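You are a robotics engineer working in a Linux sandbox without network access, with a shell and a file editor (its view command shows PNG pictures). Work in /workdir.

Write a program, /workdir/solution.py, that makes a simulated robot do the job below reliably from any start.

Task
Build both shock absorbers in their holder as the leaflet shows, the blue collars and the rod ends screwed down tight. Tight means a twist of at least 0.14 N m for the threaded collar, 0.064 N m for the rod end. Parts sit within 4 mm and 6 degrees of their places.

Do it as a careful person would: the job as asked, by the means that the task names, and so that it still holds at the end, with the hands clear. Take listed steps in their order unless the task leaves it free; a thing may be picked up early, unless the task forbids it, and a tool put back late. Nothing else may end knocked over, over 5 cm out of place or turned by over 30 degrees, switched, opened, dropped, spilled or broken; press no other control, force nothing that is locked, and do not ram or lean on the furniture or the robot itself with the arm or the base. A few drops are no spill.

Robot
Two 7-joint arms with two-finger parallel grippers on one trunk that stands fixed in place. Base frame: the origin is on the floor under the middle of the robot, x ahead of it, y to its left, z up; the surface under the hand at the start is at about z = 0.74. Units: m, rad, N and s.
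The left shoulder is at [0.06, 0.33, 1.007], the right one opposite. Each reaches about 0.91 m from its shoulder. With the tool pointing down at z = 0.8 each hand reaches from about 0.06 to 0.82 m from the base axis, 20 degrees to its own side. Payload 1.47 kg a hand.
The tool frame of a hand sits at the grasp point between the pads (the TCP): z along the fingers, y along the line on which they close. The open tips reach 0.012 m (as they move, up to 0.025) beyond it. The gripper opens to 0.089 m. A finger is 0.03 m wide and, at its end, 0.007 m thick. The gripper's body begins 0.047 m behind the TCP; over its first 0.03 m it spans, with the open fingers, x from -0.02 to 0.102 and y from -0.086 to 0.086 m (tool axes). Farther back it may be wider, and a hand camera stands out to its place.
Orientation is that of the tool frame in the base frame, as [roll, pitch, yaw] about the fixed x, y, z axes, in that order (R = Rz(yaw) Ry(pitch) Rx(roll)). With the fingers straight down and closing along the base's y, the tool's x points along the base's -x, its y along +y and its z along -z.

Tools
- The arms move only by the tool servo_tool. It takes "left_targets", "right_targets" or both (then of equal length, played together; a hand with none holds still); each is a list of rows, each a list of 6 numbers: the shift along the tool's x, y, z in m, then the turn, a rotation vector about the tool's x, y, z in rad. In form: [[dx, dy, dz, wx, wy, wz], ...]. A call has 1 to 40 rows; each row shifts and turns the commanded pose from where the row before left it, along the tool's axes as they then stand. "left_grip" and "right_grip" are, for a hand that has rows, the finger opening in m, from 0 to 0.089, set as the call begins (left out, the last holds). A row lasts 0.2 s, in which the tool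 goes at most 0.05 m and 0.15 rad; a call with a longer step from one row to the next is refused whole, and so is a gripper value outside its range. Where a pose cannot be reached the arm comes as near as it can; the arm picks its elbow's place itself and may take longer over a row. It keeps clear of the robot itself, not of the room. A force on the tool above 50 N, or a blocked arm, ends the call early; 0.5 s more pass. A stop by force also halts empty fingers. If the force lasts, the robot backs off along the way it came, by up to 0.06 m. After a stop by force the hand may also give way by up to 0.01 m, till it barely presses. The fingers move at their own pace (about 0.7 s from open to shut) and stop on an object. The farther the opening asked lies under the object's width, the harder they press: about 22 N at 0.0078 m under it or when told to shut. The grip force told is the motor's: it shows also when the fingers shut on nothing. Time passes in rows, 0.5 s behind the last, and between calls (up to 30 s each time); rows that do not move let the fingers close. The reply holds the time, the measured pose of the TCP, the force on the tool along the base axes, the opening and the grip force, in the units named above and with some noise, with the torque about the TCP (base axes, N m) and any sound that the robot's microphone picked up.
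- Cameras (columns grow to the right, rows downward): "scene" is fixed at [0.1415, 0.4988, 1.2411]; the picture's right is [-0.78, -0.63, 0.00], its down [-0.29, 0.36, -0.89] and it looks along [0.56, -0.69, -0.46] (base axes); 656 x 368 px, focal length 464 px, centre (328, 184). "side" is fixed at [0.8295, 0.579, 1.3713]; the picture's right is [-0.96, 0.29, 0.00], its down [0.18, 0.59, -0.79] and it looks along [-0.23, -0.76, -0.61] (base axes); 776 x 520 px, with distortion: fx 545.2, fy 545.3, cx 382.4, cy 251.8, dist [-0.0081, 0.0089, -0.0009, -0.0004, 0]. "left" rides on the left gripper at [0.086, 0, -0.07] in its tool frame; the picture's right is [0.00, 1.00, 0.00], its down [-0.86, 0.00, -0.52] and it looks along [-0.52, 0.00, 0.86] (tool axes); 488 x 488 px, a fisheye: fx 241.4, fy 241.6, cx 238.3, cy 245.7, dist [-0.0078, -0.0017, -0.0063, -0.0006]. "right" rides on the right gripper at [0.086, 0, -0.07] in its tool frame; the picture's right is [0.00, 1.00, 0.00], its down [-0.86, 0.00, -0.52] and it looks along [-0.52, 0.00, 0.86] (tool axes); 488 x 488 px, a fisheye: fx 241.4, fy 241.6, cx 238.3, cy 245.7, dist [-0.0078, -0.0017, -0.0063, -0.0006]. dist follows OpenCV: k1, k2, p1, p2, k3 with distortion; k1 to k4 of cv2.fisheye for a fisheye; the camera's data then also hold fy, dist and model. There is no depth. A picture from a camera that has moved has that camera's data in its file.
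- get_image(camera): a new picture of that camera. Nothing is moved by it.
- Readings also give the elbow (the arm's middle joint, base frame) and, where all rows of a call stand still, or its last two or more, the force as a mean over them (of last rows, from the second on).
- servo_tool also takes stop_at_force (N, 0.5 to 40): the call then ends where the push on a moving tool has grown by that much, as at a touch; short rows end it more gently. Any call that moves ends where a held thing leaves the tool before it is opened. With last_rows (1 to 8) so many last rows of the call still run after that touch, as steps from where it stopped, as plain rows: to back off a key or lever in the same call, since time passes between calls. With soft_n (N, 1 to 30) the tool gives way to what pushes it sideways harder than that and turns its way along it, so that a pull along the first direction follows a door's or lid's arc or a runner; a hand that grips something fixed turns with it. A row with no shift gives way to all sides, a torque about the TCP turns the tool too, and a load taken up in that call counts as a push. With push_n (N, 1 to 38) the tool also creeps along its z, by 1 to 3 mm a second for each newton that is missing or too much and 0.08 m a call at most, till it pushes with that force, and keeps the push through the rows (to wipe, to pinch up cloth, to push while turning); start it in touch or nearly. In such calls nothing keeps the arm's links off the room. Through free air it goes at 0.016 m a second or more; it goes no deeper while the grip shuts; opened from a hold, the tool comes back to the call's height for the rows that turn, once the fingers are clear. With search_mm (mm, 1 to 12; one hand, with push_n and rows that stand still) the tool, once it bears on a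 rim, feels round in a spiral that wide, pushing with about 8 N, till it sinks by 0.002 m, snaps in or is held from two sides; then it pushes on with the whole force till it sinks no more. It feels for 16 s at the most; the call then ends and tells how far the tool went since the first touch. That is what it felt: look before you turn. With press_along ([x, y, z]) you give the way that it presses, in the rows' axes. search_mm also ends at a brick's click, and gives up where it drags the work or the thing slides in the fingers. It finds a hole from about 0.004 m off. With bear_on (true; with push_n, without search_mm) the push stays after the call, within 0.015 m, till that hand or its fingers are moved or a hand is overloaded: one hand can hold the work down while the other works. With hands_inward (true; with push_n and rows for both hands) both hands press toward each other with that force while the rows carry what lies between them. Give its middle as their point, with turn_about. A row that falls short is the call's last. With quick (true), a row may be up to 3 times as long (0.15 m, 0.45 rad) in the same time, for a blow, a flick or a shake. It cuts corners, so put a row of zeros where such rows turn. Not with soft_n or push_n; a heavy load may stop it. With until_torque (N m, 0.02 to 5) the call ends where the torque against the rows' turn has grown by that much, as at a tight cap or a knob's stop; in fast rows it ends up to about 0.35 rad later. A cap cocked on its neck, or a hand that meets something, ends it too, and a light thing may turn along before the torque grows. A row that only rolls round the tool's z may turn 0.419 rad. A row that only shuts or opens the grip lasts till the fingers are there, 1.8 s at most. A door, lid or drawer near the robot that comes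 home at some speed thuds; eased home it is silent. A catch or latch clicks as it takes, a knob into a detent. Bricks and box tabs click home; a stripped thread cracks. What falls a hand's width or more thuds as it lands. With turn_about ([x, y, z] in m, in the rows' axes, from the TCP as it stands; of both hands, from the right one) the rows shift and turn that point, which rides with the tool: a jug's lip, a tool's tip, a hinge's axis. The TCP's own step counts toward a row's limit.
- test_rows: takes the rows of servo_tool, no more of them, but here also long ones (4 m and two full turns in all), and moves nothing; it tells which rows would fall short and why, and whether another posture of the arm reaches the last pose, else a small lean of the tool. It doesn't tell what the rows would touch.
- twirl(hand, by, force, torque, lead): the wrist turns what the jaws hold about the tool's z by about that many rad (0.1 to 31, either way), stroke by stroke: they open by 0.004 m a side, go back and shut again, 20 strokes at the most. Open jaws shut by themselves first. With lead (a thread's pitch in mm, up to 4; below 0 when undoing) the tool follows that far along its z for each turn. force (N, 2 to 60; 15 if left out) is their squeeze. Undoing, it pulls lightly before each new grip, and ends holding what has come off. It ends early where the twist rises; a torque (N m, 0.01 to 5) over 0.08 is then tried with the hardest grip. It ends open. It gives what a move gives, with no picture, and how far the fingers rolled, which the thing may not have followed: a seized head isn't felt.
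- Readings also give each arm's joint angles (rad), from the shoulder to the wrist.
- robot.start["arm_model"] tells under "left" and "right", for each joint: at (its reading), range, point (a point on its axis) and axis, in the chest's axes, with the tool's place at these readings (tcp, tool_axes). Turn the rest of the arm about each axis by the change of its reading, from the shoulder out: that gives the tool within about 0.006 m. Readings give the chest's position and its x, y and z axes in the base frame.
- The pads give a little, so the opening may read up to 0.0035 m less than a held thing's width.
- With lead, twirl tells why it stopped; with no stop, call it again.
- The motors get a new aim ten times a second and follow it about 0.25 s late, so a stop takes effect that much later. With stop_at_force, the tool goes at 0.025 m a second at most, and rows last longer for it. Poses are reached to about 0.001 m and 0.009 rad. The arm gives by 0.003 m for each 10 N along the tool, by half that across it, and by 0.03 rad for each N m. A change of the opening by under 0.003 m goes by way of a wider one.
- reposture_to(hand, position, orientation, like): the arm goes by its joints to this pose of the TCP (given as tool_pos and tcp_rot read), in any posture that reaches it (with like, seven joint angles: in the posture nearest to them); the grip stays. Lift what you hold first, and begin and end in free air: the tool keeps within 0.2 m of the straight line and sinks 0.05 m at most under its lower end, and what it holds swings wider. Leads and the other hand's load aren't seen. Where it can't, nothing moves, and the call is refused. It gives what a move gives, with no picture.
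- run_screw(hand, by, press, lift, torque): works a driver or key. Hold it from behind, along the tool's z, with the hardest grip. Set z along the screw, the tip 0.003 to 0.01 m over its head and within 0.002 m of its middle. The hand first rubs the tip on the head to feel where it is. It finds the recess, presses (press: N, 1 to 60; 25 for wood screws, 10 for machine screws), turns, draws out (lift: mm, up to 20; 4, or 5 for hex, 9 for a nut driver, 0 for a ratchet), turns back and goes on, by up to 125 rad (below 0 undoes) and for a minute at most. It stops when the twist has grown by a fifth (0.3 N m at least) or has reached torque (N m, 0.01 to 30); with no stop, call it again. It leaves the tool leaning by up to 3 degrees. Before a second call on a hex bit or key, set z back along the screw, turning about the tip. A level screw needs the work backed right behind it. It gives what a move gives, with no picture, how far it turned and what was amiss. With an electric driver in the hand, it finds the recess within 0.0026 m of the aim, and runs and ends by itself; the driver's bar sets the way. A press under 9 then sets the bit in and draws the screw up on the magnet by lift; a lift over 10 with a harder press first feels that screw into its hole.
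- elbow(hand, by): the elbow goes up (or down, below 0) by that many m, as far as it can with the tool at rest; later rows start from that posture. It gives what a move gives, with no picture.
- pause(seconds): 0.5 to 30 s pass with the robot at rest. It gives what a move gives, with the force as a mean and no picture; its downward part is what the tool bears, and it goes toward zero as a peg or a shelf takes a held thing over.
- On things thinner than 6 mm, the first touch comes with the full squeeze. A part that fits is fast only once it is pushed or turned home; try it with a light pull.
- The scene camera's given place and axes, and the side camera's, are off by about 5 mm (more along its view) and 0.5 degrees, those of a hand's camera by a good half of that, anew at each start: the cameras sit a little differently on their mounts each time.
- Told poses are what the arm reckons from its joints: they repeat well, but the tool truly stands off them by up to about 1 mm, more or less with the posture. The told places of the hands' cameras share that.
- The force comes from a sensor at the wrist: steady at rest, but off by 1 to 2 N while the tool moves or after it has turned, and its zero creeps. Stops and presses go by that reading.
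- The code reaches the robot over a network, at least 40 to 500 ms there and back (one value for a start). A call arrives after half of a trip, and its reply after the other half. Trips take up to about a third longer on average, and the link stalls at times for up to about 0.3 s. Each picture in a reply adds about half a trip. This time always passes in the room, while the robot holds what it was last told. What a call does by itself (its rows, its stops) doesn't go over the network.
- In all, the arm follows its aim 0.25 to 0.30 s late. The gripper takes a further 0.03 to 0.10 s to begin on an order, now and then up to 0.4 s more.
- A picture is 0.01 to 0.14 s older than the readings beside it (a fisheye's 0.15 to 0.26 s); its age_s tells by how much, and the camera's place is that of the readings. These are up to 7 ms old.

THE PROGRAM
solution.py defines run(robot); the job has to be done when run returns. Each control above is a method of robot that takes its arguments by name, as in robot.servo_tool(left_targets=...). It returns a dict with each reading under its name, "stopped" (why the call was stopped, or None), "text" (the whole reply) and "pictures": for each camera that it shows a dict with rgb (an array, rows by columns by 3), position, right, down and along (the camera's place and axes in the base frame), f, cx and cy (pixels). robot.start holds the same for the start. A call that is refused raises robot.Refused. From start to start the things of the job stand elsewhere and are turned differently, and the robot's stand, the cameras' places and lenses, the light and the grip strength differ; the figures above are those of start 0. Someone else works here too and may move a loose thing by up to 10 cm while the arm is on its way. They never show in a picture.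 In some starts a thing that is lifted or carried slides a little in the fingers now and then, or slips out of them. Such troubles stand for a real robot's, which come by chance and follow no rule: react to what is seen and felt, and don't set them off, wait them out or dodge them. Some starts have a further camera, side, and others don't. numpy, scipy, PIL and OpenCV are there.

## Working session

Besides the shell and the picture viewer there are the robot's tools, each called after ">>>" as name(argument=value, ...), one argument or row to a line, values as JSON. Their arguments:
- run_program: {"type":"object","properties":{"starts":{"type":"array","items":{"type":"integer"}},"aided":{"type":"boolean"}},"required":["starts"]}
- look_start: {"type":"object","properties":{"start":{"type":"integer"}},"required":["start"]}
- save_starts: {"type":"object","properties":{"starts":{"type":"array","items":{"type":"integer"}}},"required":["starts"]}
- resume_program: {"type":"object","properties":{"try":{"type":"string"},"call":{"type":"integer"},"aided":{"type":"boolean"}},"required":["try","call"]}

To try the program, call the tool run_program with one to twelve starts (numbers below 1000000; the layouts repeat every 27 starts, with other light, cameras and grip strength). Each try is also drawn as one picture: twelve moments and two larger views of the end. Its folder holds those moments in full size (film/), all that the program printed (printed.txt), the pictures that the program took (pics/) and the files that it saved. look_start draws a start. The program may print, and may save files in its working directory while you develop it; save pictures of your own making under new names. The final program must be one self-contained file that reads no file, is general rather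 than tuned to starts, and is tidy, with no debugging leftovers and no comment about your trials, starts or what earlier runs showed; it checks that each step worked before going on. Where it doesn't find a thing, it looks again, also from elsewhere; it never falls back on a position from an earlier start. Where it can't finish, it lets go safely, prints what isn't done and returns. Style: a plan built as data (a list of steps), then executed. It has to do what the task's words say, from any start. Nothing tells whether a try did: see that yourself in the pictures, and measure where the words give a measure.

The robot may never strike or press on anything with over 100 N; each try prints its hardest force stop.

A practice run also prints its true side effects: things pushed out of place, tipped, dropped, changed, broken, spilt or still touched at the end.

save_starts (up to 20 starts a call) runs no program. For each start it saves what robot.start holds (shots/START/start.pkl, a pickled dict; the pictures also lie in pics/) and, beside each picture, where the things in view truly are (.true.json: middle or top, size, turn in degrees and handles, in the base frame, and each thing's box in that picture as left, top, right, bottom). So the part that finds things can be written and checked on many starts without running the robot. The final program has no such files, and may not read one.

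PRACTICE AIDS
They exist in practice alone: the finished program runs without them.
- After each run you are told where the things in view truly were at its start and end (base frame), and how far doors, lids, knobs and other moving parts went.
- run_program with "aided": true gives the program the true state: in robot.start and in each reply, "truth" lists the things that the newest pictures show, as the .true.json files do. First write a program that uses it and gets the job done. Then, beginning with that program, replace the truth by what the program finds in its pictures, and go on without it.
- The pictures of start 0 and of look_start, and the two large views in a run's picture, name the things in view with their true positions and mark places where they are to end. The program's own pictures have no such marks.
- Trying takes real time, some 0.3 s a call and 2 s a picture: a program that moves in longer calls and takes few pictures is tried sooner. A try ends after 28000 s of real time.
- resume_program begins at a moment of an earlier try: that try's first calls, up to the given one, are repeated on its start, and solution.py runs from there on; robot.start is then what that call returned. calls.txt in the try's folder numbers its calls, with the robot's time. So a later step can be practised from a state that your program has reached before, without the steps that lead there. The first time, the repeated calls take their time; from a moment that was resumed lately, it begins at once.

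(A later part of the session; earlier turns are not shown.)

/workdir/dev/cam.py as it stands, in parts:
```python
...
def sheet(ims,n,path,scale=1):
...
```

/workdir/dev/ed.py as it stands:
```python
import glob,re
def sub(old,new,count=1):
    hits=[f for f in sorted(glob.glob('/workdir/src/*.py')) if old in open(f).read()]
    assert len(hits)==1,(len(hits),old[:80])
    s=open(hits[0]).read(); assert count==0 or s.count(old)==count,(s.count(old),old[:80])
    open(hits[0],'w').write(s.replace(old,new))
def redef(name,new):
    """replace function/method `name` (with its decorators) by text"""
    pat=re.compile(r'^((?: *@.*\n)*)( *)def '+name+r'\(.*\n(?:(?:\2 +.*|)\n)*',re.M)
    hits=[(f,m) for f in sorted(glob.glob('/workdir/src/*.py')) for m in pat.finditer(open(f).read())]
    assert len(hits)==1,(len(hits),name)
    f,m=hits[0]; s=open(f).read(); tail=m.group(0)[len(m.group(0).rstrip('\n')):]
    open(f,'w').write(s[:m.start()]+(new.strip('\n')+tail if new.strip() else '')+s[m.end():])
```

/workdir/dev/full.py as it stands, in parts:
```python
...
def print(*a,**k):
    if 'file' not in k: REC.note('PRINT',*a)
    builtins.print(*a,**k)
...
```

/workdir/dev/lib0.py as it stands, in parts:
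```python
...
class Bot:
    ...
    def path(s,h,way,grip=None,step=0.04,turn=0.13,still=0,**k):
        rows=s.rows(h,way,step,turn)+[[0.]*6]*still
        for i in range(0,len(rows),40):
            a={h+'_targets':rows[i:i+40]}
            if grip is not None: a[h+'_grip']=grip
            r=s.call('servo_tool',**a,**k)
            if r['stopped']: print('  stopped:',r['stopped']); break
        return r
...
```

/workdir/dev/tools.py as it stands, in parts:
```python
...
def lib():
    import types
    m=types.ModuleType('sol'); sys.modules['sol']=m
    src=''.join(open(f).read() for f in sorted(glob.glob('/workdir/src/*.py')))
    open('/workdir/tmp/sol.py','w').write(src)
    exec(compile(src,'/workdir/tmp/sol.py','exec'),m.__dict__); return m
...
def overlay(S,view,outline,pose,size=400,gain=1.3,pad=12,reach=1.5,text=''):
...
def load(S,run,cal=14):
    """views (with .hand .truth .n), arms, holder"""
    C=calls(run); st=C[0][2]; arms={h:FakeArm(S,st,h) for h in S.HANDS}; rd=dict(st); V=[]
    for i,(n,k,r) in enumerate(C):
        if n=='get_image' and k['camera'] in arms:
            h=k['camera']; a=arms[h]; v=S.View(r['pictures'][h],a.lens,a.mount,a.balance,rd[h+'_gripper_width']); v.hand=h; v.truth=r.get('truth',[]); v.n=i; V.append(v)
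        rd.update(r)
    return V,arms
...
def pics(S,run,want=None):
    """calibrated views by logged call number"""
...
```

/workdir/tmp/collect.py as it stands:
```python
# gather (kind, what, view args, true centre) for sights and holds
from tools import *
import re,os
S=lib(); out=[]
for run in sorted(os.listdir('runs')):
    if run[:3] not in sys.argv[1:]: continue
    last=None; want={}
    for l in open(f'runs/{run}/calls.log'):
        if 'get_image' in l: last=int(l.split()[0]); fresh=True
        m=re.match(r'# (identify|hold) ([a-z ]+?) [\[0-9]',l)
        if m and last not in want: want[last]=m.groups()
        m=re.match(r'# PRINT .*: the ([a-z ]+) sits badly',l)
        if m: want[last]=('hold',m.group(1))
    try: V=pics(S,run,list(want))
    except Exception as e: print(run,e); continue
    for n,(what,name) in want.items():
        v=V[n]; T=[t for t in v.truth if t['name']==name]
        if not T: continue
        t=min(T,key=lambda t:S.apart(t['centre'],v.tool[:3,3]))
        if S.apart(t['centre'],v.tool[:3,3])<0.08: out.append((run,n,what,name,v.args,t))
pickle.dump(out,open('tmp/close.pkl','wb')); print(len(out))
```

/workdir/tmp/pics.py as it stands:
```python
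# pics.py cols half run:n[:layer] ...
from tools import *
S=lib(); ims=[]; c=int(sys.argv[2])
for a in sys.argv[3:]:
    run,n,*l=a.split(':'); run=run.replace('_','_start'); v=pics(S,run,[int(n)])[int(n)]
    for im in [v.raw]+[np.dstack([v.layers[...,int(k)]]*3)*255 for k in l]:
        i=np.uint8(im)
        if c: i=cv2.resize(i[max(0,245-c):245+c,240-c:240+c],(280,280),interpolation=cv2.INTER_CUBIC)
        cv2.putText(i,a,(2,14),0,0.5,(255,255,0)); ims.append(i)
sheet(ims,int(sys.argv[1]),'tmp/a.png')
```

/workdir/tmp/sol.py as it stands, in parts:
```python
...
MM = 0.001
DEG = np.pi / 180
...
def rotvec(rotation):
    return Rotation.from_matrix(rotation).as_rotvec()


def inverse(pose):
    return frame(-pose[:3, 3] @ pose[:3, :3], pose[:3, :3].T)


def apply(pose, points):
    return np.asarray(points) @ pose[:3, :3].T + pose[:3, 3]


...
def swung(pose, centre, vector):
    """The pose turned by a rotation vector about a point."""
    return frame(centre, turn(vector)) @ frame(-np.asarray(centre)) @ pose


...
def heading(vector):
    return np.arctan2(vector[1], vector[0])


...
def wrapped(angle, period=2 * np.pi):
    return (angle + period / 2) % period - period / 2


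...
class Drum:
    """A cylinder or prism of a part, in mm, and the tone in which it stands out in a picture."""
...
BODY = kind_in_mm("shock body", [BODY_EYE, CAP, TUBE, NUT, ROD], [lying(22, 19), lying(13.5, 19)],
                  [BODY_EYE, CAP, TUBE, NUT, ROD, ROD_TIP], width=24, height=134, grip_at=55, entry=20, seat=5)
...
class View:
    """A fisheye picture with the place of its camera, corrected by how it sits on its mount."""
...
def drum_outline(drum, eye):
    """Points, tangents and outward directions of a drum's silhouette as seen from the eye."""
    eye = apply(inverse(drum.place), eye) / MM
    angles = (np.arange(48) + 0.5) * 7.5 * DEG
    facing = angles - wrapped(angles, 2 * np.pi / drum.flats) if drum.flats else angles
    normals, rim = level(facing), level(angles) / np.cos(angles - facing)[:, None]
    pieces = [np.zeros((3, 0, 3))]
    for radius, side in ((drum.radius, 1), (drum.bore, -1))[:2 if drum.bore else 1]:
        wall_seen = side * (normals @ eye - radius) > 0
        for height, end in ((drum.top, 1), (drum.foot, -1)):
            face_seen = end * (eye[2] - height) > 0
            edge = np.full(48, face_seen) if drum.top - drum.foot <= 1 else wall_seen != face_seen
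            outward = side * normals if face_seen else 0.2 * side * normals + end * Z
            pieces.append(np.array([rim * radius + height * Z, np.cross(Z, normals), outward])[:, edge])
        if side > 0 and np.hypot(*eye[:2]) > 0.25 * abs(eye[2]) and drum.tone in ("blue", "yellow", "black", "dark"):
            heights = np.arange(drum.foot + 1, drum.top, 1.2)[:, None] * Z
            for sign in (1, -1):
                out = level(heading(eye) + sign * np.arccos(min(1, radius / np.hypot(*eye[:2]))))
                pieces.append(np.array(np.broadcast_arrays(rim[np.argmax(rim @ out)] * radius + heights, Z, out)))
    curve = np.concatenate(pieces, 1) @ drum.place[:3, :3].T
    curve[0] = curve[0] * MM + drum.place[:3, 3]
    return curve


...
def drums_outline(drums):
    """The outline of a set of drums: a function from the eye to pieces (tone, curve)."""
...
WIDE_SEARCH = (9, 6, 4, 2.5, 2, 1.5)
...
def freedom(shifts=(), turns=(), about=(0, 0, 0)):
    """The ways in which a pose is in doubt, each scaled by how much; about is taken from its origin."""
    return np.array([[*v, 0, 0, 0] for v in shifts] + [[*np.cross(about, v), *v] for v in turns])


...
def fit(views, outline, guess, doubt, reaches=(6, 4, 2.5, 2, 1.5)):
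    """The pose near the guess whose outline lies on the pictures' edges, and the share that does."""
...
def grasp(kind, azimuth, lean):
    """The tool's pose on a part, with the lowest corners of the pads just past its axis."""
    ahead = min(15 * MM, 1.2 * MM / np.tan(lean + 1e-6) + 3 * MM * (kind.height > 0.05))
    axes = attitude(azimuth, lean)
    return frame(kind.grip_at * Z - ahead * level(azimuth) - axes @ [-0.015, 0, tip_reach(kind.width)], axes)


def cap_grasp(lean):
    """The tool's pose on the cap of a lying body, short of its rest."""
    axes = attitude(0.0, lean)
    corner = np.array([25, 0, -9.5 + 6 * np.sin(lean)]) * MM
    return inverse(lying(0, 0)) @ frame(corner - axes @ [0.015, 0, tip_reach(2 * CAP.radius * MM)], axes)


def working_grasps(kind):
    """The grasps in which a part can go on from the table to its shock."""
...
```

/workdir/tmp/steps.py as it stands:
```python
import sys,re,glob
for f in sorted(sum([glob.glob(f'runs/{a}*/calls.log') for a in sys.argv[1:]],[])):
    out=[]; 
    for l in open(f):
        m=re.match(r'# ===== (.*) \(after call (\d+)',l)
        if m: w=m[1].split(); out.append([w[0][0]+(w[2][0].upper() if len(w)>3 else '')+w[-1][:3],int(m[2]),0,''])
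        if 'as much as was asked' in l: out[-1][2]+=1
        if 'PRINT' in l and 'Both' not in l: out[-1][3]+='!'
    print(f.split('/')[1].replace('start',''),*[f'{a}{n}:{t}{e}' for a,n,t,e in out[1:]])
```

```bash
cd /workdir; n=$(grep -n 'start the left rod end (after' runs/027_start36/calls.log | cut -d: -f1); T=1 ./lg 027_start36 $n $((n+36))
```

```text
# ===== start the left rod end (after call 468)
469 repos l  p[610.6,222.9,970.4] az94.6 l0.1 F[-0.4,-0.3,-0.6] T[0.04,-0.06,-0.02] w45.6/0.1 stops so far=1, the hardest at 50 N
470 l n=7 grip=0.031 p[610.0,222.6,819.1] az94.6 l0.1 F[-0.3,0.0,0.0] T[-0.01,-0.04,-0.02] w30.4/0.0 stops so far=1, the hardest at 50 N
471 PIC left
# sight rod end True [610.8, 223.2, 740.0] z[0.0, 0.0, 1.0] yaw3.0 err[0.8, 1.2, 0.5] true yaw-86.0 tilt0
472 l n=1 p[611.0,223.0,805.8] az92.9 l0.0 F[0.2,-0.3,-0.5] T[0.04,0.02,-0.02] w30.4/0.1 stops so far=1, the hardest at 50 N
473 l n=9 saf=4 p[610.3,223.3,770.5] az92.9 l0.1 F[-0.2,-0.1,0.0] T[0.02,-0.03,0.0] w30.4/0.0 stops so far=1, the hardest at 50 N
474 l n=1 grip=0.0 p[610.4,223.4,770.9] az92.9 l0.1 F[0.0,-0.2,0.1] T[0.03,0.0,0.0] w12.7/26.9 stops so far=1, the hardest at 50 N
475 l n=4 p[610.3,222.9,870.3] az92.9 l0.1 F[0.0,-0.2,0.1] T[0.04,0.0,0.0] w12.7/26.9 stops so far=1, the hardest at 50 N
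476 repos l  p[624.7,-31.1,941.1] az68.7 l0.1 F[-0.2,-0.1,-0.2] T[0.0,-0.03,0.0] w12.7/27.1 stops so far=1, the hardest at 50 N
477 l n=1 p[624.2,-33.3,923.6] az68.6 l0.3 F[-0.3,-0.2,-0.1] T[0.02,-0.05,0.0] w12.7/26.9 stops so far=1, the hardest at 50 N
478 PIC left
# fit 0.68 moved [-0.1 -0.5  0. ] [-0.  0. -0.]
# hold rod end [624.2, -34.0, 892.7] z[-0.004, -0.0, 1.0] yaw-21.3 err[0.1, 0.0, -0.8] true yaw-111.0 tilt0
# fit 0.54 moved [-0.5  0.8  0. ] [0. 0. 0.]
# axis off [0. 0.]
479 l n=2 p[630.6,-17.4,915.7] az68.7 l0.3 F[-0.1,0.0,-0.2] T[0.0,-0.03,-0.01] w12.7/27.4 stops so far=1, the hardest at 50 N
480 l n=1 p[629.9,-16.4,915.7] az68.7 l0.3 F[-0.3,0.0,0.0] T[-0.02,-0.04,-0.01] w12.7/27.0 stops so far=1, the hardest at 50 N
481 l n=17 saf=3 p[630.1,-16.7,908.8] az68.7 l0.3 F[-0.1,-0.1,0.4] T[0.01,0.0,0.0] w12.7/27.1 STOP row 15: the force on the tool changed by as much as was asked
482 l n=26 p[630.0,-19.5,908.4] az-131.3 l0.1 F[0.3,0.4,0.5] T[-0.04,0.13,0.0] w12.7/26.8 stops so far=1, the hardest at 50 N
483 l n=1 p[629.9,-19.4,908.5] az-131.1 l0.1 F[0.6,0.3,-1.4] T[-0.04,0.12,0.01] w12.7/26.5 stops so far=1, the hardest at 50 N
484 l n=10 saf=3.5 p[629.7,-19.6,913.6] az-131.1 l0.1 F[-0.1,0.0,-1.5] T[0.0,0.02,0.0] w12.7/27.5 stops so far=1, the hardest at 50 N
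485 l n=26 p[630.4,-16.5,914.0] az68.6 l0.1 F[-0.5,-0.4,-2.4] T[0.05,-0.1,-0.02] w12.7/26.8 stops so far=1, the hardest at 50 N
486 l n=1 p[630.5,-16.2,915.8] az68.6 l0.1 F[-0.6,-0.3,-2.1] T[0.02,-0.07,-0.01] w12.7/26.7 stops so far=1, the hardest at 50 N
487 l n=1 p[630.5,-16.2,915.4] az68.6 l0.1 F[-0.5,-0.3,-2.0] T[0.02,-0.08,-0.01] w12.7/26.6 stops so far=1, the hardest at 50 N
488 l n=1 p[631.6,-16.4,916.0] az68.6 l0.3 F[-1.5,-0.3,-1.8] T[0.05,0.01,-0.01] w12.7/26.3 stops so far=1, the hardest at 50 N
489 l n=17 saf=3 p[631.7,-16.7,908.9] az68.6 l0.1 F[-0.5,-0.1,0.4] T[0.0,0.0,0.0] w12.7/27.0 STOP row 14: the force on the tool changed by as much as was asked
490 l n=26 p[629.8,-19.4,908.5] az-131.4 l0.2 F[0.2,-0.1,0.3] T[-0.03,0.21,0.02] w12.7/26.7 stops so far=1, the hardest at 50 N
491 l n=1 p[629.5,-19.2,908.5] az-131.3 l0.3 F[0.7,-0.1,-1.2] T[-0.06,0.17,0.01] w12.7/27.4 stops so far=1, the hardest at 50 N
492 l n=1 p[630.4,-18.0,910.6] az-131.2 l0.2 F[1.2,0.1,-1.1] T[-0.01,0.07,0.02] w12.7/26.7 stops so far=1, the hardest at 50 N
493 l n=10 saf=3.5 p[630.8,-17.8,914.9] az-131.2 l0.2 F[0.0,-0.1,-1.8] T[0.01,0.01,-0.01] w12.7/27.1 stops so far=1, the hardest at 50 N
494 l n=26 p[632.6,-15.3,915.2] az68.6 l0.3 F[-0.8,-0.5,-2.0] T[0.08,-0.05,-0.02] w12.7/26.8 stops so far=1, the hardest at 50 N
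495 l n=1 p[632.7,-15.4,916.9] az68.5 l0.4 F[-0.4,-0.3,-2.0] T[0.03,-0.01,-0.02] w12.7/26.9 stops so far=1, the hardest at 50 N
496 l n=1 p[630.8,-15.5,916.3] az68.5 l0.1 F[0.4,-0.1,-1.6] T[0.02,-0.17,-0.02] w12.7/26.7 stops so far=1, the hardest at 50 N
497 l n=1 p[629.5,-15.5,915.6] az68.5 l0.2 F[0.4,-0.3,-2.3] T[0.01,-0.21,-0.02] w12.7/27.1 stops so far=1, the hardest at 50 N
498 l n=17 saf=3 p[629.6,-15.9,908.9] az68.5 l0.2 F[0.6,0.0,0.2] T[0.0,-0.07,0.01] w12.7/27.0 STOP row 15: the force on the tool changed by as much as was asked
499 l n=26 p[630.9,-17.1,908.5] az-131.1 l0.1 F[1.1,0.1,0.0] T[0.0,0.07,0.01] w12.7/26.9 stops so far=1, the hardest at 50 N
```

```bash
cd /workdir && for r in 30 38 14 15; do echo == $r; grep -B3 'sits badly' runs/027_start$r/calls.log | grep -E 'get_image|fit' | paste - - | cut -c1-120; done; n=$(grep -n 'slipped' runs/027_start35/calls.log | cut -d: -f1); ./lg 027_start35 $((n-9)) $((n+3)) | cut -c1-250; grep -n 'slipped' -B1 runs/027_start35/calls.log | cut -c150-500
```

```text
== 30
59 get_image camera=right	# fit 0.34 moved [-1.   1.  -1.7] [-0.7  0.1  0.5]
== 38
100 get_image camera=left	# fit 0.22 moved [-2.1 -0.4 -3. ] [-0.5 -0.1  0.3]
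105 get_image camera=left	# fit 0.25 moved [-2.1 -0.3 -3.1] [-0.4 -0.1  0.3]
110 get_image camera=left	# fit 0.32 moved [-2.1 -0.6 -3.4] [-0.5 -0.1  0.4]
115 get_image camera=left	# fit 0.35 moved [-2.1 -0.4 -3.3] [-0.5 -0.1  0.4]
120 get_image camera=left	# fit 0.32 moved [-2.1 -0.3 -3.4] [-0.3 -0.   0.2]
125 get_image camera=left	# fit 0.34 moved [-2.1 -0.5 -3.4] [-0.5 -0.1  0.4]
== 14
114 get_image camera=left	# fit 0.38 moved [2.4 0.1 1. ] [ 0.4 -0.8  0. ]
117 get_image camera=left	# fit 0.38 moved [2.3 0.1 0.9] [ 0.4 -0.8  0. ]
120 get_image camera=left	# fit 0.40 moved [2.3 0.2 0.9] [ 0.4 -0.8  0. ]
123 get_image camera=left	# fit 0.40 moved [2.4 0.1 1. ] [ 0.4 -0.8  0. ]
== 15
75 get_image camera=right	# fit 0.38 moved [-1.6  1.2 -2.4] [-0.  0.  0.]
80 get_image camera=right	# fit 0.38 moved [-1.5  1.  -2.2] [ 0.1 -0.  -0. ]
347 repos l  p[453.9,-21.9,864.7] az-150.0 l39.7 F[1.1,0.1,-0.5] w27.9/0.0 stops so far=1, the hardest at 50 N
348 l n=1 grip=0.0436 p[453.8,-20.3,864.7] az-150.0 l40.3 F[0.4,0.1,-0.8] w44.0/0.1 stops so far=1, the hardest at 50 N
349 PIC left
# fit 0.90 moved [-0.1  0.7  0. ] [0. 0. 0.]
# sight coil spring True [445.9, -24.8, 740.0] z[0.0, 0.0, 1.0] yaw0.0 err[-0.1, 0.2, 0.5] true yaw57.0 tilt0
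350 l n=1 p[452.9,-19.9,850.9] az-150.0 l40.4 F[0.1,0.0,-0.6] w44.0/0.0 stops so far=1, the hardest at 50 N
351 l n=9 saf=4 p[452.9,-20.2,816.4] az-150.0 l40.4 F[0.4,-0.3,0.2] w44.0/0.1 stops so far=1, the hardest at 50 N
352 l n=1 grip=0.0 p[453.0,-20.2,816.7] az-150.1 l40.3 F[0.4,-0.3,0.5] w31.2/27.8 stops so far=1, the hardest at 50 N
353 l n=4 p[453.3,-19.3,912.6] az-150.1 l40.2 F[0.3,-0.2,-0.3] w0.0/20.7 stops so far=1, the hardest at 50 N
# PRINT fit the left coil spring: the coil spring has slipped out of the left hand
354 l n=3 p[453.2,-19.2,912.4] az-150.0 l40.4 F[0.1,-0.3,0.0] w0.0/20.8 STOP row 1: the held thing left the tool
355 repos l  p[459.5,60.4,920.3] az-69.8 l20.1 F[0.1,-0.2,-0.2] w0.0/21.2 stops so far=1, the hardest at 50 N
356 PIC left
```

```bash
cd /workdir && ./py tmp/pics.py 4 150 027_30:59 027_38:100 027_14:114 027_15:75 027_35:356 027_36:478 027_13:$(grep -B2 'hold shock' runs/027_start13/calls.log | grep get_image | head -1 | cut -d' ' -f1) 027_13:$(grep -B2 'hold shock' runs/027_start13/calls.log | grep get_image | sed -n 2p | cut -d' ' -f1); grep -h -B1 'hold shock' runs/02[567]*/calls.log | grep fit | cut -d' ' -f3 | tr '\n' ' '; for r in 38:100 14:114 15:75 30:59; do n=$(grep -n "^${r#*:} " runs/027_start${r%:*}/calls.log | cut -d: -f1); echo; W=130 ./lg 027_start${r%:*} $((n-11)) $n | sed 's/stops so.*//'; done
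```

```text
0.78 0.50 0.48 0.48 0.54 0.89 0.74 0.56 0.58 0.78 0.66 0.55 0.66 0.58 0.66 0.48 0.74 0.75 0.70 0.63 0.47 0.74 0.71 0.64 0.48 0.54 0.59 0.43 0.53 0.69 0.55 0.65 0.66 0.75 0.52 0.77 0.56 0.67 0.53 0.65 0.92 0.73 0.72 0.65 0.56 0.69 0.42 0.60 0.63 0.49 0.67 0.65 0.47 0.66 0.68 0.66 0.58 0.40 0.89 0.72 0.48 0.77 0.79 0.67 0.46 0.69 0.76 0.67 0.53 0.58 0.72 
90 repos l  p[533.1,64.3,969.8] az19.6 l0.2 F[-0.6,-0.5,-0.1] w36.0/0.0
91 l n=6 grip=0.0404 p[533.4,64.6,822.3] az19.6 l0.3 F[0.1,-0.4,-0.1] w39.9/0.0
92 PIC left
# sight shock body True [525.1, 62.3, 762.0] z[0.943, 0.334, 0.0] yaw0.0 err[2.3, -0.4, 0.0] true yaw-70.0 tilt90
93 l n=1 p[534.5,65.6,808.5] az19.6 l0.3 F[0.0,-0.4,-0.3] w39.9/0.1
94 l n=8 saf=4 p[534.2,65.5,777.5] az19.6 l0.3 F[-0.3,-0.4,0.1] w39.9/0.3
95 l n=1 grip=0.0 p[534.2,65.4,777.8] az19.6 l0.3 F[0.0,-0.5,0.3] w28.1/19.8
96 l n=4 p[533.8,66.2,860.2] az19.6 l0.3 F[-0.4,-0.1,-1.5] w28.1/19.7
97 repos l  p[468.6,49.9,933.7] az-78.7 l64.5 F[0.5,0.9,-1.6] w28.1/19.9
98 repos r  p[518.5,-75.1,1010.0] az70.1 l64.4 F[-0.5,-0.4,-1.5] w49.6/0.1
99 r n=1 grip=0.05 p[518.5,-75.2,1009.7] az70.2 l64.5 F[-0.1,-0.6,-1.9] w49.6/0.0
100 PIC left

103 l n=1 p[509.3,107.6,984.9] az-69.9 l64.7 F[-0.8,0.4,-0.5] w50.3/0.1
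104 l n=6 saf=5 p[504.3,84.2,973.2] az-69.9 l64.7 F[0.4,0.2,-0.3] w50.3/0.0
105 l n=1 grip=0.0 p[505.1,84.5,973.4] az-69.9 l64.6 F[0.1,0.5,-0.1] w23.7/28.6
106 r n=1 grip=0.05 p[469.9,30.0,934.2] az78.9 l64.6 F[0.2,-0.2,0.3] w49.6/0.0
107 r n=2 p[482.0,-40.9,968.5] az78.8 l64.6 F[-0.2,0.0,0.3] w49.6/0.1
108 repos r  p[379.7,-360.4,1020.1] az0.1 l0.1 F[-0.2,-0.5,0.1] w49.6/0.1
109 reposture_to REFUSED it found no way there; nothing moved
110 repos l  p[517.1,99.9,879.1] az-7.5 l12.7 F[0.4,-0.2,0.4] w23.7/28.2
111 repos l  p[622.3,-21.4,949.5] az25.3 l40.2 F[1.0,-0.1,0.7] w23.7/27.9
112 l n=4 p[623.2,-19.7,870.1] az24.8 l40.6 F[0.8,0.0,0.0] w23.7/27.6
113 l n=1 p[622.6,-20.9,868.1] az25.4 l40.5 F[0.6,-0.3,0.2] w23.7/27.7
114 PIC left

65 repos r  p[472.5,-166.0,821.7] az-13.3 l0.2 F[0.1,-0.2,-0.2] w43.5/0.0
66 r n=1 grip=0.0404 p[472.8,-164.8,821.6] az-13.8 l0.3 F[0.2,-0.4,-0.2] w40.3/0.0
67 PIC right
# sight shock body True [461.6, -161.8, 762.0] z[0.978, -0.208, 0.0] yaw0.0 err[-0.9, 2.2, 0.0] true yaw-103.0 tilt90
68 r n=1 p[471.4,-162.8,808.1] az-12.3 l0.3 F[-0.3,-0.2,0.0] w40.3/0.0
69 r n=8 saf=4 p[471.1,-163.1,777.4] az-12.3 l0.3 F[0.2,0.2,0.1] w40.3/0.0
70 r n=1 grip=0.0 p[471.2,-163.0,777.6] az-12.3 l0.3 F[0.0,0.2,0.4] w28.2/27.7
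71 r n=4 p[471.0,-163.1,859.9] az-12.4 l0.4 F[-0.2,0.2,-1.1] w28.2/27.6
72 repos r  p[467.8,30.4,933.2] az78.8 l64.5 F[-0.1,0.1,-1.2] w28.2/27.8
73 repos l  p[518.5,155.1,1009.5] az-69.7 l64.2 F[0.2,-0.7,0.8] w43.5/0.0
74 l n=1 grip=0.05 p[518.1,155.0,1009.9] az-70.7 l65.1 F[0.2,-0.8,0.8] w49.6/0.1
75 PIC right

49 repos r  p[469.0,-169.0,860.3] az-25.6 l0.2 F[-1.3,-0.8,5.3] w45.4/0.1
50 r n=2 grip=0.0404 p[469.3,-169.3,821.4] az-25.6 l0.3 F[-1.3,-0.4,5.1] w40.6/0.1
51 PIC right
# sight shock body True [458.7, -163.0, 762.0] z[0.914, -0.407, 0.0] yaw0.0 err[-0.1, 2.7, 0.0] true yaw-115.0 tilt90
52 r n=1 p[468.0,-167.1,808.0] az-23.9 l0.3 F[-1.3,-0.9,4.9] w40.6/0.0
53 r n=8 saf=4 p[467.4,-167.6,777.0] az-23.9 l0.3 F[0.0,-0.1,-0.2] w40.6/0.0
54 r n=1 grip=0.0 p[468.2,-167.1,777.2] az-23.9 l0.3 F[0.0,0.1,0.2] w28.2/28.0
55 r n=5 p[467.6,-167.6,890.0] az-23.9 l0.4 F[-0.2,0.2,-0.8] w28.2/28.4
56 repos r  p[468.8,31.4,933.9] az78.9 l64.4 F[-1.1,-1.1,0.7] w28.2/28.3
57 repos l  p[518.6,154.7,1010.1] az-70.0 l64.5 F[-0.2,0.0,0.3] w0.0/22.9
58 l n=1 grip=0.05 p[518.2,155.3,1010.0] az-70.0 l64.5 F[-0.3,0.4,0.5] w49.9/0.1
59 PIC right
```

View /workdir/tmp/a.png

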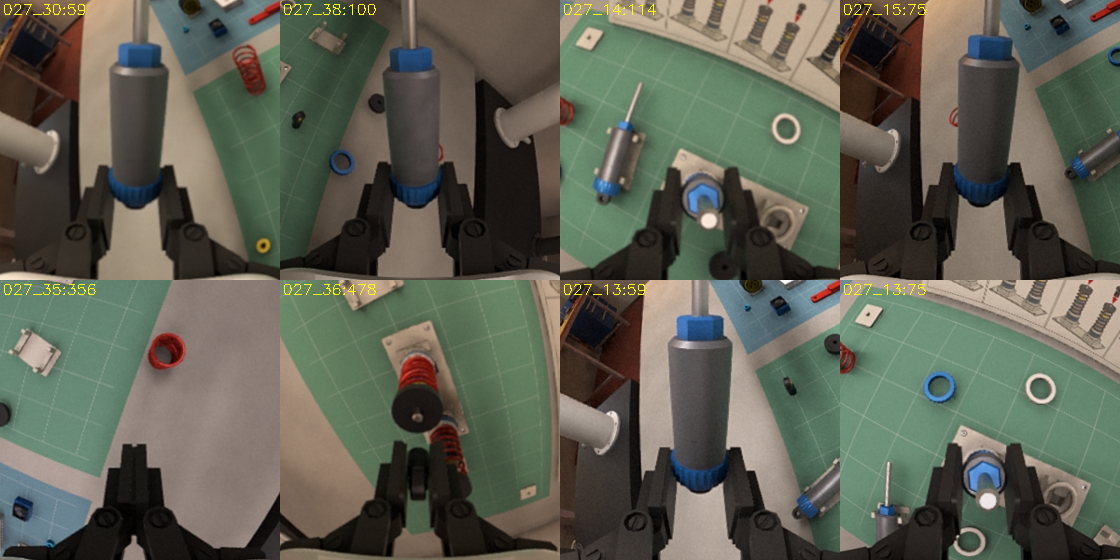

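```bash
cd /workdir && cat > tmp/f4.py <<'EOF'
from tools import *
S=lib(); globals().update({k:v for k,v in vars(S).items() if not k.startswith('__')})
ims=[]
for run,n,g in [(30,59,cap_grasp(0)),(38,100,cap_grasp(0)),(15,75,cap_grasp(0)),(13,59,cap_grasp(0)),(14,114,grasp(BODY,25*DEG,40*DEG)),(13,75,grasp(BODY,25*DEG,40*DEG))]:
    v=pics(S,f'027_start{run}',[n])[n]; guess=v.tool@inverse(g); across=v.tool[:3,1]
    pads=(g@[0,0,0.02,1])[2]*guess[:3,2]
    doubt=freedom([0.5*MM*across,2*MM*np.cross(across,guess[:3,2]),2*MM*guess[:3,2]],[4*DEG*across,1*DEG*np.cross(across,guess[:3,2]),8*DEG*guess[:3,2]],about=pads)
    R=[]
    for t in range(-15,16,5):
        p,s=fit([v],drums_outline(BODY.face),swung(guess,guess[:3,3]+pads,t*DEG*across),doubt,WIDE_SEARCH); R.append((s,t,p))
    s,t,p=max(R,key=first)
    T=min([t for t in v.truth if t['name']=='shock body'],key=lambda t:np.linalg.norm(t['centre']-v.tool[:3,3]))
    print(run,[round(r[0],2) for r in R],'rot',(rotvec(guess[:3,:3].T@p[:3,:3])/DEG).round(1),'err',((apply(p,0.067*Z)-T['centre'])/MM).round(1),'guess err',((apply(guess,0.067*Z)-T['centre'])/MM).round(1),T['tilt'],round(np.arccos(guess[2,2])/DEG))
    ims.append(overlay(S,v,drums_outline(BODY.face),p,360,text=f'{run} {s:.2f}'))
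sheet(ims,3,'tmp/a.png')
EOF
./py tmp/f4.py
```

```text
30 [np.float64(0.61), np.float64(0.42), np.float64(0.57), np.float64(0.59), np.float64(0.61), np.float64(0.61), np.float64(0.14)] rot [  0.1 -14.7   0.7] err [-5.6 12.3 -6.2] guess err [-1.4  1.4  1.7] 49 47
38 [np.float64(0.56), np.float64(0.56), np.float64(0.39), np.float64(0.58), np.float64(0.47), np.float64(0.5), np.float64(0.23)] rot [ 0.8  0.8 -1.8] err [-0.5  2.1  0.1] guess err [0.2 0.2 2.2] 49 48
15 [np.float64(0.81), np.float64(0.58), np.float64(0.48), np.float64(0.62), np.float64(0.63), np.float64(0.54), np.float64(0.27)] rot [ -0.5 -13.   -3. ] err [-5.8  9.9 -5.7] guess err [-3.2  0.9  1.6] 50 48
13 [np.float64(0.66), np.float64(0.42), np.float64(0.64), np.float64(0.61), np.float64(0.7), np.float64(0.7), np.float64(0.24)] rot [0.4 2.  0. ] err [-0.7 -0.4 -0.5] guess err [-0.2 -1.2 -0.5] 48 48
14 [np.float64(0.26), np.float64(0.35), np.float64(0.37), np.float64(0.43), np.float64(0.49), np.float64(0.65), np.float64(0.34)] rot [1.5 0.1 3.4] err [-0.2 -0.1 -0.2] guess err [-1.2  0.4 -0.5] 1 1
13 [np.float64(0.35), np.float64(0.26), np.float64(0.47), np.float64(0.67), np.float64(0.29), np.float64(0.65), np.float64(0.45)] rot [ 0.6 -0.8  2.1] err [ 0.1 -1.3 -1.5] guess err [-1.1 -1.4 -0.4] 1 0
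```

View /workdir/tmp/a.png

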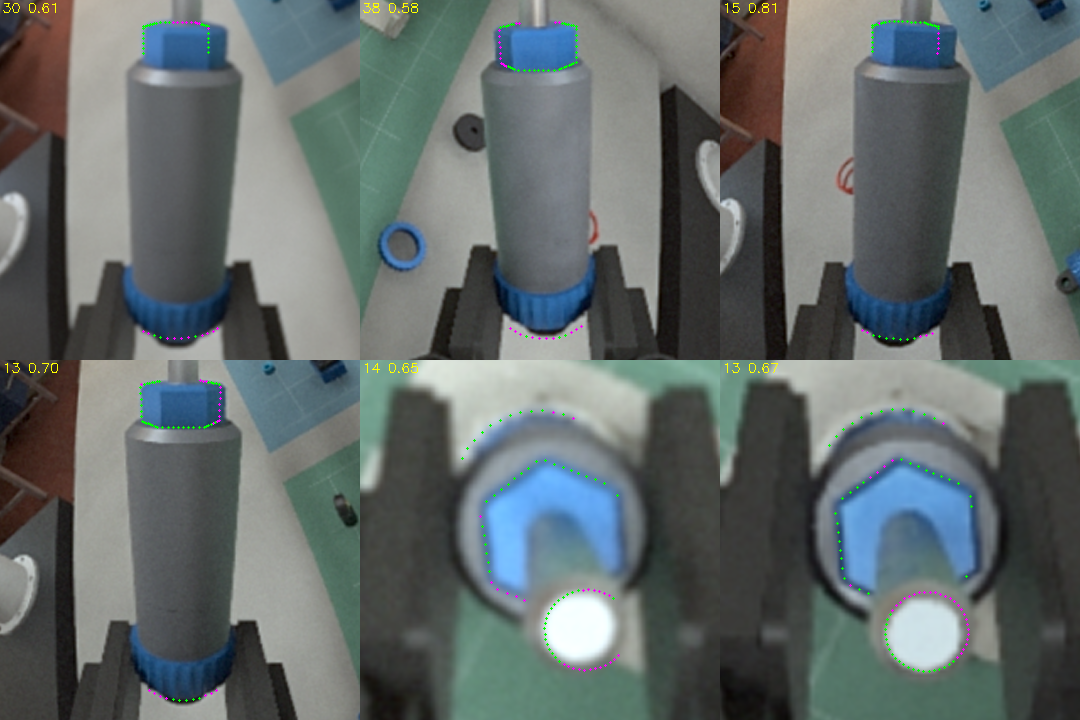

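```bash
cd /workdir && cat > tmp/e.py <<'EOF'
from ed import *
sub('''drum.tone in ("blue", "yellow", "black", "dark"):
            heights = np.arange(drum.foot + 1, drum.top, 1.2)[:, None] * Z''','''drum.tone != "red":
            heights = np.arange(drum.foot + 1, drum.top, max(1.2, (drum.top - drum.foot) / 20))[:, None] * Z''')
EOF
./py tmp/e.py; ./py tmp/collect.py 025 026 027; cat > tmp/f5.py <<'EOF'
from tools import *
S=lib(); globals().update({k:v for k,v in vars(S).items() if not k.startswith('__')})
D=pickle.load(open('tmp/close.pkl','rb')); L=[]; seen={}
for r,n,w,nm,a,t in D:
    if w=='hold' and nm=='shock body':
        v=View(*a); taker=t['tilt']<15
        gs=[grasp(BODY,s*25*DEG,40*DEG) for s in ([1] if v.tool[1,0]>0 else [-1])] if taker else working_grasps(BODY)
        g=min(gs,key=lambda g:np.linalg.norm(apply(v.tool@inverse(g),0.067*Z)-t['centre']))
        key=(r,taker,v.tool[1,0]>0)
        if key not in seen: seen[key]=1; L.append((v,g,t,taker,r,n))
print(len(L))
def face(P): return [Drum('blue',P['cr'],P['cf'],P['ct']),Drum('glossy',P['tr'],P['ct'],P['tt']),Drum('',10,P['tt'],P['nf']),Drum('blue',P['nr'],P['nf'],P['nt'],flats=6),Drum('glossy',P['rr'],P['nt'],133),Drum('bright',P['pr'],133,134)]
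def one(v,g,dr):
    guess=v.tool@inverse(g); across=v.tool[:3,1]; pads=(g@[0,0,0.02,1])[2]*guess[:3,2]
    doubt=freedom([0.7*MM*across,2*MM*np.cross(across,guess[:3,2]),2*MM*guess[:3,2]],[3*DEG*across,1.5*DEG*np.cross(across,guess[:3,2]),8*DEG*guess[:3,2]],about=pads)
    return fit([v],drums_outline(dr),guess,doubt,(12,)+WIDE_SEARCH)
def ev(P,L):
    R=[]
    for v,g,t,tk,*_ in L:
        p,s=one(v,g,face(P)); R.append((s,np.linalg.norm(apply(p,0.067*Z)-t['centre'])/MM,tk))
    return np.array(R)
P=dict(cr=13.7,cf=13,ct=25,tr=12,tt=78.5,nr=7.4,nf=81,nt=88.5,rr=2.9,pr=2.2)
if __name__=='__main__':
  sub=L[::5]; best=ev(P,sub)[:,0].mean(); print(best)
  for k,st in dict(nr=.2,tt=1,ct=1,tr=.2,pr=.1,rr=.15,cf=1,cr=.3,nf=.5,nt=.5).items():
    for sg in (1,-1):
        while True:
            Q={**P,k:round(P[k]+sg*st,2)}; b=ev(Q,sub)[:,0].mean()
            if b<=best+0.004: break
            P,best=Q,b
  print(P,best); R=ev(P,L)
  for tk in (0,1): r=R[R[:,2]==tk]; print(np.sort(r[:,0]).round(2),np.sort(r[:,1]).round(1))
EOF
./py tmp/f5.py
```

```text
373
69
0.7542948682414172
{'cr': 14.0, 'cf': 13, 'ct': 25, 'tr': 12, 'tt': 78.5, 'nr': 7.0, 'nf': 81, 'nt': 88.0, 'rr': 2.9, 'pr': 2.2} 0.8315765341453852
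[0.34 0.42 0.51 0.61 0.63 0.67 0.68 0.7  0.7  0.7  0.7  0.7  0.71 0.74
 0.74 0.75 0.76 0.76 0.77 0.78 0.78 0.8  0.8  0.8  0.8  0.81 0.81 0.81
 0.82 0.82 0.82 0.82 0.83 0.84 0.85] [0.4 0.4 0.6 0.7 0.7 0.7 0.9 0.9 0.9 0.9 1.  1.2 1.2 1.3 1.4 1.4 1.4 1.4
 1.4 1.5 1.5 1.6 1.6 1.7 1.7 1.7 1.9 2.  2.2 2.3 2.4 2.4 2.5 3.9 4. ]
[0.72 0.83 0.83 0.84 0.85 0.86 0.87 0.87 0.88 0.88 0.88 0.88 0.89 0.89
 0.9  0.9  0.9  0.91 0.91 0.91 0.91 0.91 0.91 0.92 0.92 0.92 0.92 0.93
 0.93 0.93 0.93 0.93 0.94 0.96] [0.8 1.2 1.3 1.3 1.3 1.5 1.5 1.5 1.7 1.8 1.8 1.8 1.8 1.8 1.9 1.9 2.  2.
 2.1 2.1 2.1 2.1 2.1 2.3 2.4 2.7 2.8 2.8 3.1 3.2 3.3 3.3 3.7 3.8]
```

```bash
cd /workdir && cat > tmp/f6.py <<'EOF'
import sys; sys.path.insert(0,'tmp')
from f5 import *
P={'cr': 14.0, 'cf': 13, 'ct': 25, 'tr': 12, 'tt': 78.5, 'nr': 7.0, 'nf': 81, 'nt': 88.0, 'rr': 2.9, 'pr': 2.2}
ims=[];E=[]
for v,g,t,tk,r,n in L:
    p,s=one(v,g,face(P)); e=(apply(p,0.067*Z)-t['centre'])/MM; guess=v.tool@inverse(g)
    rot=rotvec(guess[:3,:3].T@p[:3,:3])/DEG
    if tk: E.append([*e,*rot,wrapped(heading(p[:3,0])/DEG-t['yaw']-90,180)])
    if s<0.64 or tk and s<0.8: ims.append(overlay(S,v,drums_outline(face(P)),p,340,text=f'{r} {n} {s:.2f} {rot.round(0)}'))
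print(np.mean(E,0).round(1),np.std(E,0).round(1),np.abs(E).max(0).round(1))
sheet(ims,3,'tmp/a.png')
EOF
./py tmp/f6.py
```

```text
69
[-0.3 -0.3 -1.6  0.3 -0.9  0.5  1.1] [0.5 1.  1.  0.6 0.8 1.  4.1] [ 1.7  2.5  3.6  1.6  4.   3.1 24.2]
```

View /workdir/tmp/a.png

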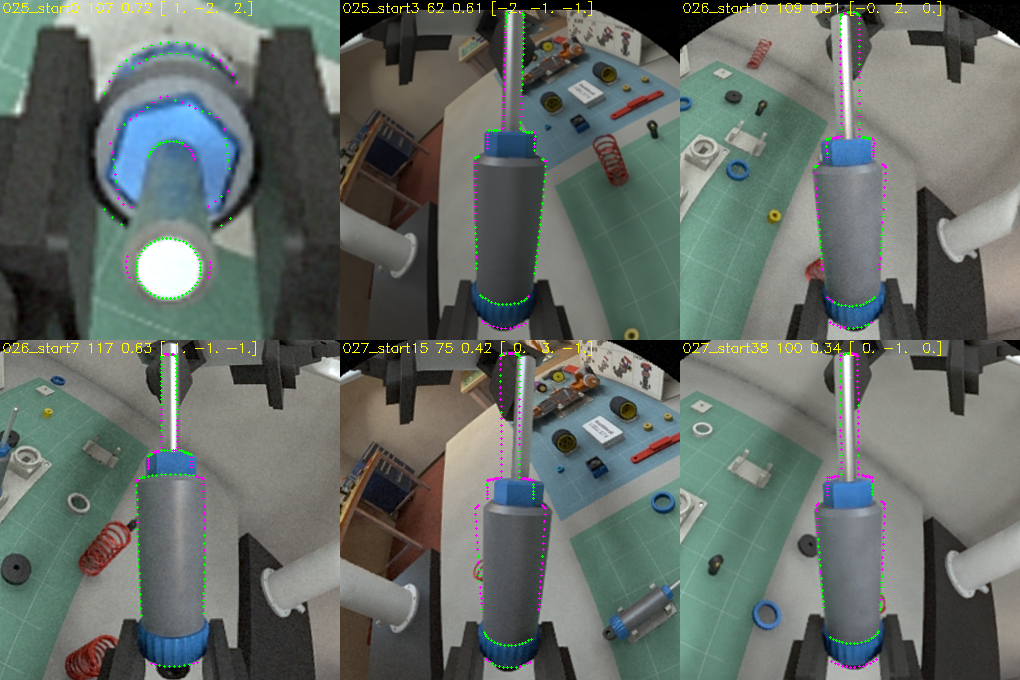

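```bash
cd /workdir && for r in 35 36 14; do n=$(grep -n -m1 'passed its limit' runs/027_start$r/calls.log | cut -d: -f1); echo; T=1 W=170 ./lg 027_start$r $((n-3)) $((n+2)) | sed 's/stops so.*//'; done; grep -A14 'make room (after' runs/027_start14/calls.log | grep sight;  grep 'sight rod end' runs/027_start14/calls.log | head -6; for r in 29 36; do grep -B3 -m1 'no longer' runs/027_start$r/calls.log | cut -c1-150; done; ./py tmp/steps.py 027 | cut -c1-200
```

```text
172 r n=15 until_torque=0.168 grip=0.0 p[630.0,-111.9,801.6] az-95.1 l39.7 F[-0.9,-3.5,1.2] T[-0.13,0.04,0.02] w34.8/26.0
173 r n=1 grip=0.041 p[630.4,-110.5,801.6] az-95.0 l39.5 F[0.0,0.2,-0.2] T[-0.05,-0.01,0.0] w40.7/0.0
174 r n=12 p[623.9,-115.2,801.6] az-14.9 l41.0 F[-0.3,0.8,0.4] T[-0.09,0.0,-0.06] w40.7/0.0
175 r n=1 grip=0.0325 p[625.5,-116.0,801.7] az-14.8 l41.0 F[1.3,0.7,-1.2] T[-0.02,-0.02,-0.02] w34.8/4.7 STOP row 1: the force on the tool passed its limit at 50 N (the r
176 r n=15 until_torque=0.168 grip=0.0 p[630.5,-111.5,802.8] az-95.4 l39.9 F[1.9,-2.0,3.0] T[-0.04,-0.12,0.05] w34.1/27.9 
177 r n=1 grip=0.041 p[630.4,-111.5,802.7] az-95.4 l39.9 F[-0.3,0.1,-0.1] T[0.01,-0.04,0.02] w40.7/0.0 

191 r n=14 until_torque=0.168 grip=0.0 p[628.9,-11.7,801.2] az-75.1 l40.0 F[-1.3,-0.6,1.2] T[0.14,-0.13,0.17] w34.8/25.0
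192 r n=1 grip=0.041 p[628.9,-11.7,801.2] az-75.1 l40.0 F[-1.2,-0.5,1.1] T[0.14,-0.13,0.13] w40.9/0.0
193 r n=12 p[624.8,-15.9,801.7] az-5.0 l40.0 F[-0.3,-0.1,0.0] T[0.03,-0.02,0.02] w40.9/0.1
194 r n=1 grip=0.0325 p[625.4,-17.4,801.4] az-5.4 l40.0 F[-0.6,0.6,0.7] T[0.0,0.0,-0.01] w34.8/4.8 STOP row 1: the force on the tool passed its limit at 50 N (the reading
195 r n=14 until_torque=0.168 grip=0.0 p[628.7,-12.4,801.2] az-74.8 l39.8 F[-0.9,-1.1,1.3] T[0.08,-0.06,0.17] w34.8/25.8 STOP row 14: the torque grew by the amount asked
196 r n=1 grip=0.041 p[628.8,-12.3,801.2] az-74.8 l39.8 F[-1.3,-0.2,0.8] T[0.07,-0.14,0.13] w40.9/0.1 

197 r n=14 until_torque=0.168 grip=0.0 p[628.9,-13.1,804.4] az-74.9 l40.1 F[-1.7,-4.9,2.6] T[-0.11,0.09,0.07] w33.7/26.0
198 r n=1 grip=0.041 p[628.8,-13.0,804.3] az-74.8 l40.2 F[0.0,-0.8,-0.2] T[0.05,0.01,0.05] w40.7/0.2
199 r n=12 p[624.7,-17.3,804.1] az-5.0 l40.3 F[0.0,-0.5,0.3] T[0.04,0.04,0.03] w40.7/0.1
200 r n=1 grip=0.0325 p[625.5,-17.2,805.3] az-5.2 l40.4 F[1.6,-0.2,1.9] T[0.01,-0.04,-0.01] w34.0/5.5 STOP row 1: the force on the tool passed its limit at 50 N (the read
201 r n=14 until_torque=0.168 grip=0.0 p[628.5,-12.5,803.1] az-74.9 l39.7 F[0.1,-0.3,0.4] T[0.0,-0.01,0.06] w34.0/27.9 
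202 r n=1 grip=0.041 p[628.5,-12.5,803.1] az-74.9 l39.7 F[-0.1,0.2,-0.2] T[-0.06,-0.01,0.04] w41.1/0.2 
# sight coil spring True [700.2, 17.0, 740.0] z[0.0, 0.0, 1.0] yaw0.0 err[0.2, 1.0, 0.5] true yaw-90.0 tilt0
# sight rod end True [701.3, 155.5, 740.0] z[0.0, 0.0, 1.0] yaw6.0 err[0.3, -0.5, 0.5] true yaw76.0 tilt0
# sight rod end False [618.7, -167.1, 740.0] z[0.0, 0.0, 1.0] yaw-7.5 err[-1.3, -1.1, 0.5] true yaw-80.0 tilt0
# sight rod end False [618.8, -166.1, 740.0] z[0.0, 0.0, 1.0] yaw18.0 err[-1.2, -0.1, 0.5] true yaw-80.0 tilt0
# sight rod end False [619.0, -166.4, 740.0] z[0.0, 0.0, 1.0] yaw-4.5 err[-1.0, -0.4, 0.5] true yaw-80.0 tilt0
# sight rod end False [618.6, -166.1, 740.0] z[0.0, 0.0, 1.0] yaw18.0 err[-1.4, -0.1, 0.5] true yaw-80.0 tilt0
# sight rod end False [619.1, -166.6, 740.0] z[0.0, 0.0, 1.0] yaw-4.5 err[-0.9, -0.6, 0.5] true yaw-80.0 tilt0
115 t217.2 servo r n=4 grip=0.0464 p[507.0,-169.9,798.7] az90.0 l40.0 F[0.6,-0.2,0.3] T[-0.02,0.05,0.13] w46.1/0.0
116 get_image camera=right
# fit 0.00 moved [0. 0. 0.] [0. 0. 0.]
# PRINT fit the left collar: the threaded collar is no longer where it was
436 t940.8 servo l n=4 grip=0.046 p[490.3,-136.0,802.3] az-104.9 l40.1 F[0.4,0.2,0.0] T[-0.01,0.03,-0.01] w45.6/0.1 stops so far=1, the hardest at 50 
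437 get_image camera=left
# fit 0.12 moved [-4.3 -0.5  0. ] [0. 0. 0.]
# PRINT fit the right spring cup: the spring cup is no longer where it was
027_13 mroo35:1 sLbod46:2 sRbod81:2 fLcol111:3 tLcol135:0 fRcol212:1 tRcol234:0 fLspa305:1 fRspa324:1 fLsto340:1 fRsto356:1 fLspr374:1 fRspr390:1 fLcup410:1 fRcup428:1 sLend445:7!!!!!!!!!!!!!
027_14 mroo36:3! sLbod88:2!!!! sRbod133:4 fLcol168:1 tLcol186:0 fRcol268:1 tRcol287:0 fLspa353:1 fRspa369:3 fLsto394:1 fRsto410:1 fLspr426:1 fRspr442:1 fLcup458:1 fRcup477:1 sLend497:8!!!!!!!!
027_15 mroo35:2 sLbod62:3!! sRbod117:1 fLcol146:1 tLcol164:0 fRcol243:12 tRcol310:0 fLspa375:1 fRspa391:1 fLsto409:1 fRsto427:1 fLspr445:1 fRspr464:1 fLcup483:1 fRcup498:1 sLend519:8!!!!!!!!!!!!!
027_29 mroo35:0 sLbod35:3 sRbod77:2 fLcol109:1! tLcol149:0 fRcol223:1 tRcol240:0 fLspa302:1 fRspa325:1 fLsto345:1 fRsto366:1 fLspr385:1 fRspr401:1 fLcup420:1 fRcup435:1 sLend453:8!!!!!!!!
027_30 mroo35:1 sLbod47:1! sRbod90:1 fLcol122:6 tLcol159:0 fRcol235:1 tRcol254:0 fLspa330:1 fRspa349:1 fLsto368:1 fRsto387:1 fLspr407:1 fRspr427:1 fLcup443:1 fRcup461:1 sLend477:10!!!!!!!!
027_35 mroo35:0 sLbod35:2 sRbod71:2 fLcol101:2 tLcol125:0 fRcol196:1 tRcol217:0 fLspa274:1 fRspa292:1 fLsto311:1 fRsto327:1 fLspr345:1!! fRspr403:1 fLcup421:1 fRcup439:1 sLend458:10!!!!!!!!
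027_36 mroo35:1 sLbod49:2 sRbod79:1 fLcol108:1 tLcol132:0 fRcol212:1 tRcol232:0 fLspa308:1 fRspa327:1 fLsto351:1 fRsto366:1 fLspr384:1 fRspr403:1 fLcup419:1 fRcup434:1! sLend468:7!!!!!!!!!!!!!
027_38 mroo35:2 sLbod59:1 sRbod89:0!!!!!!!
```

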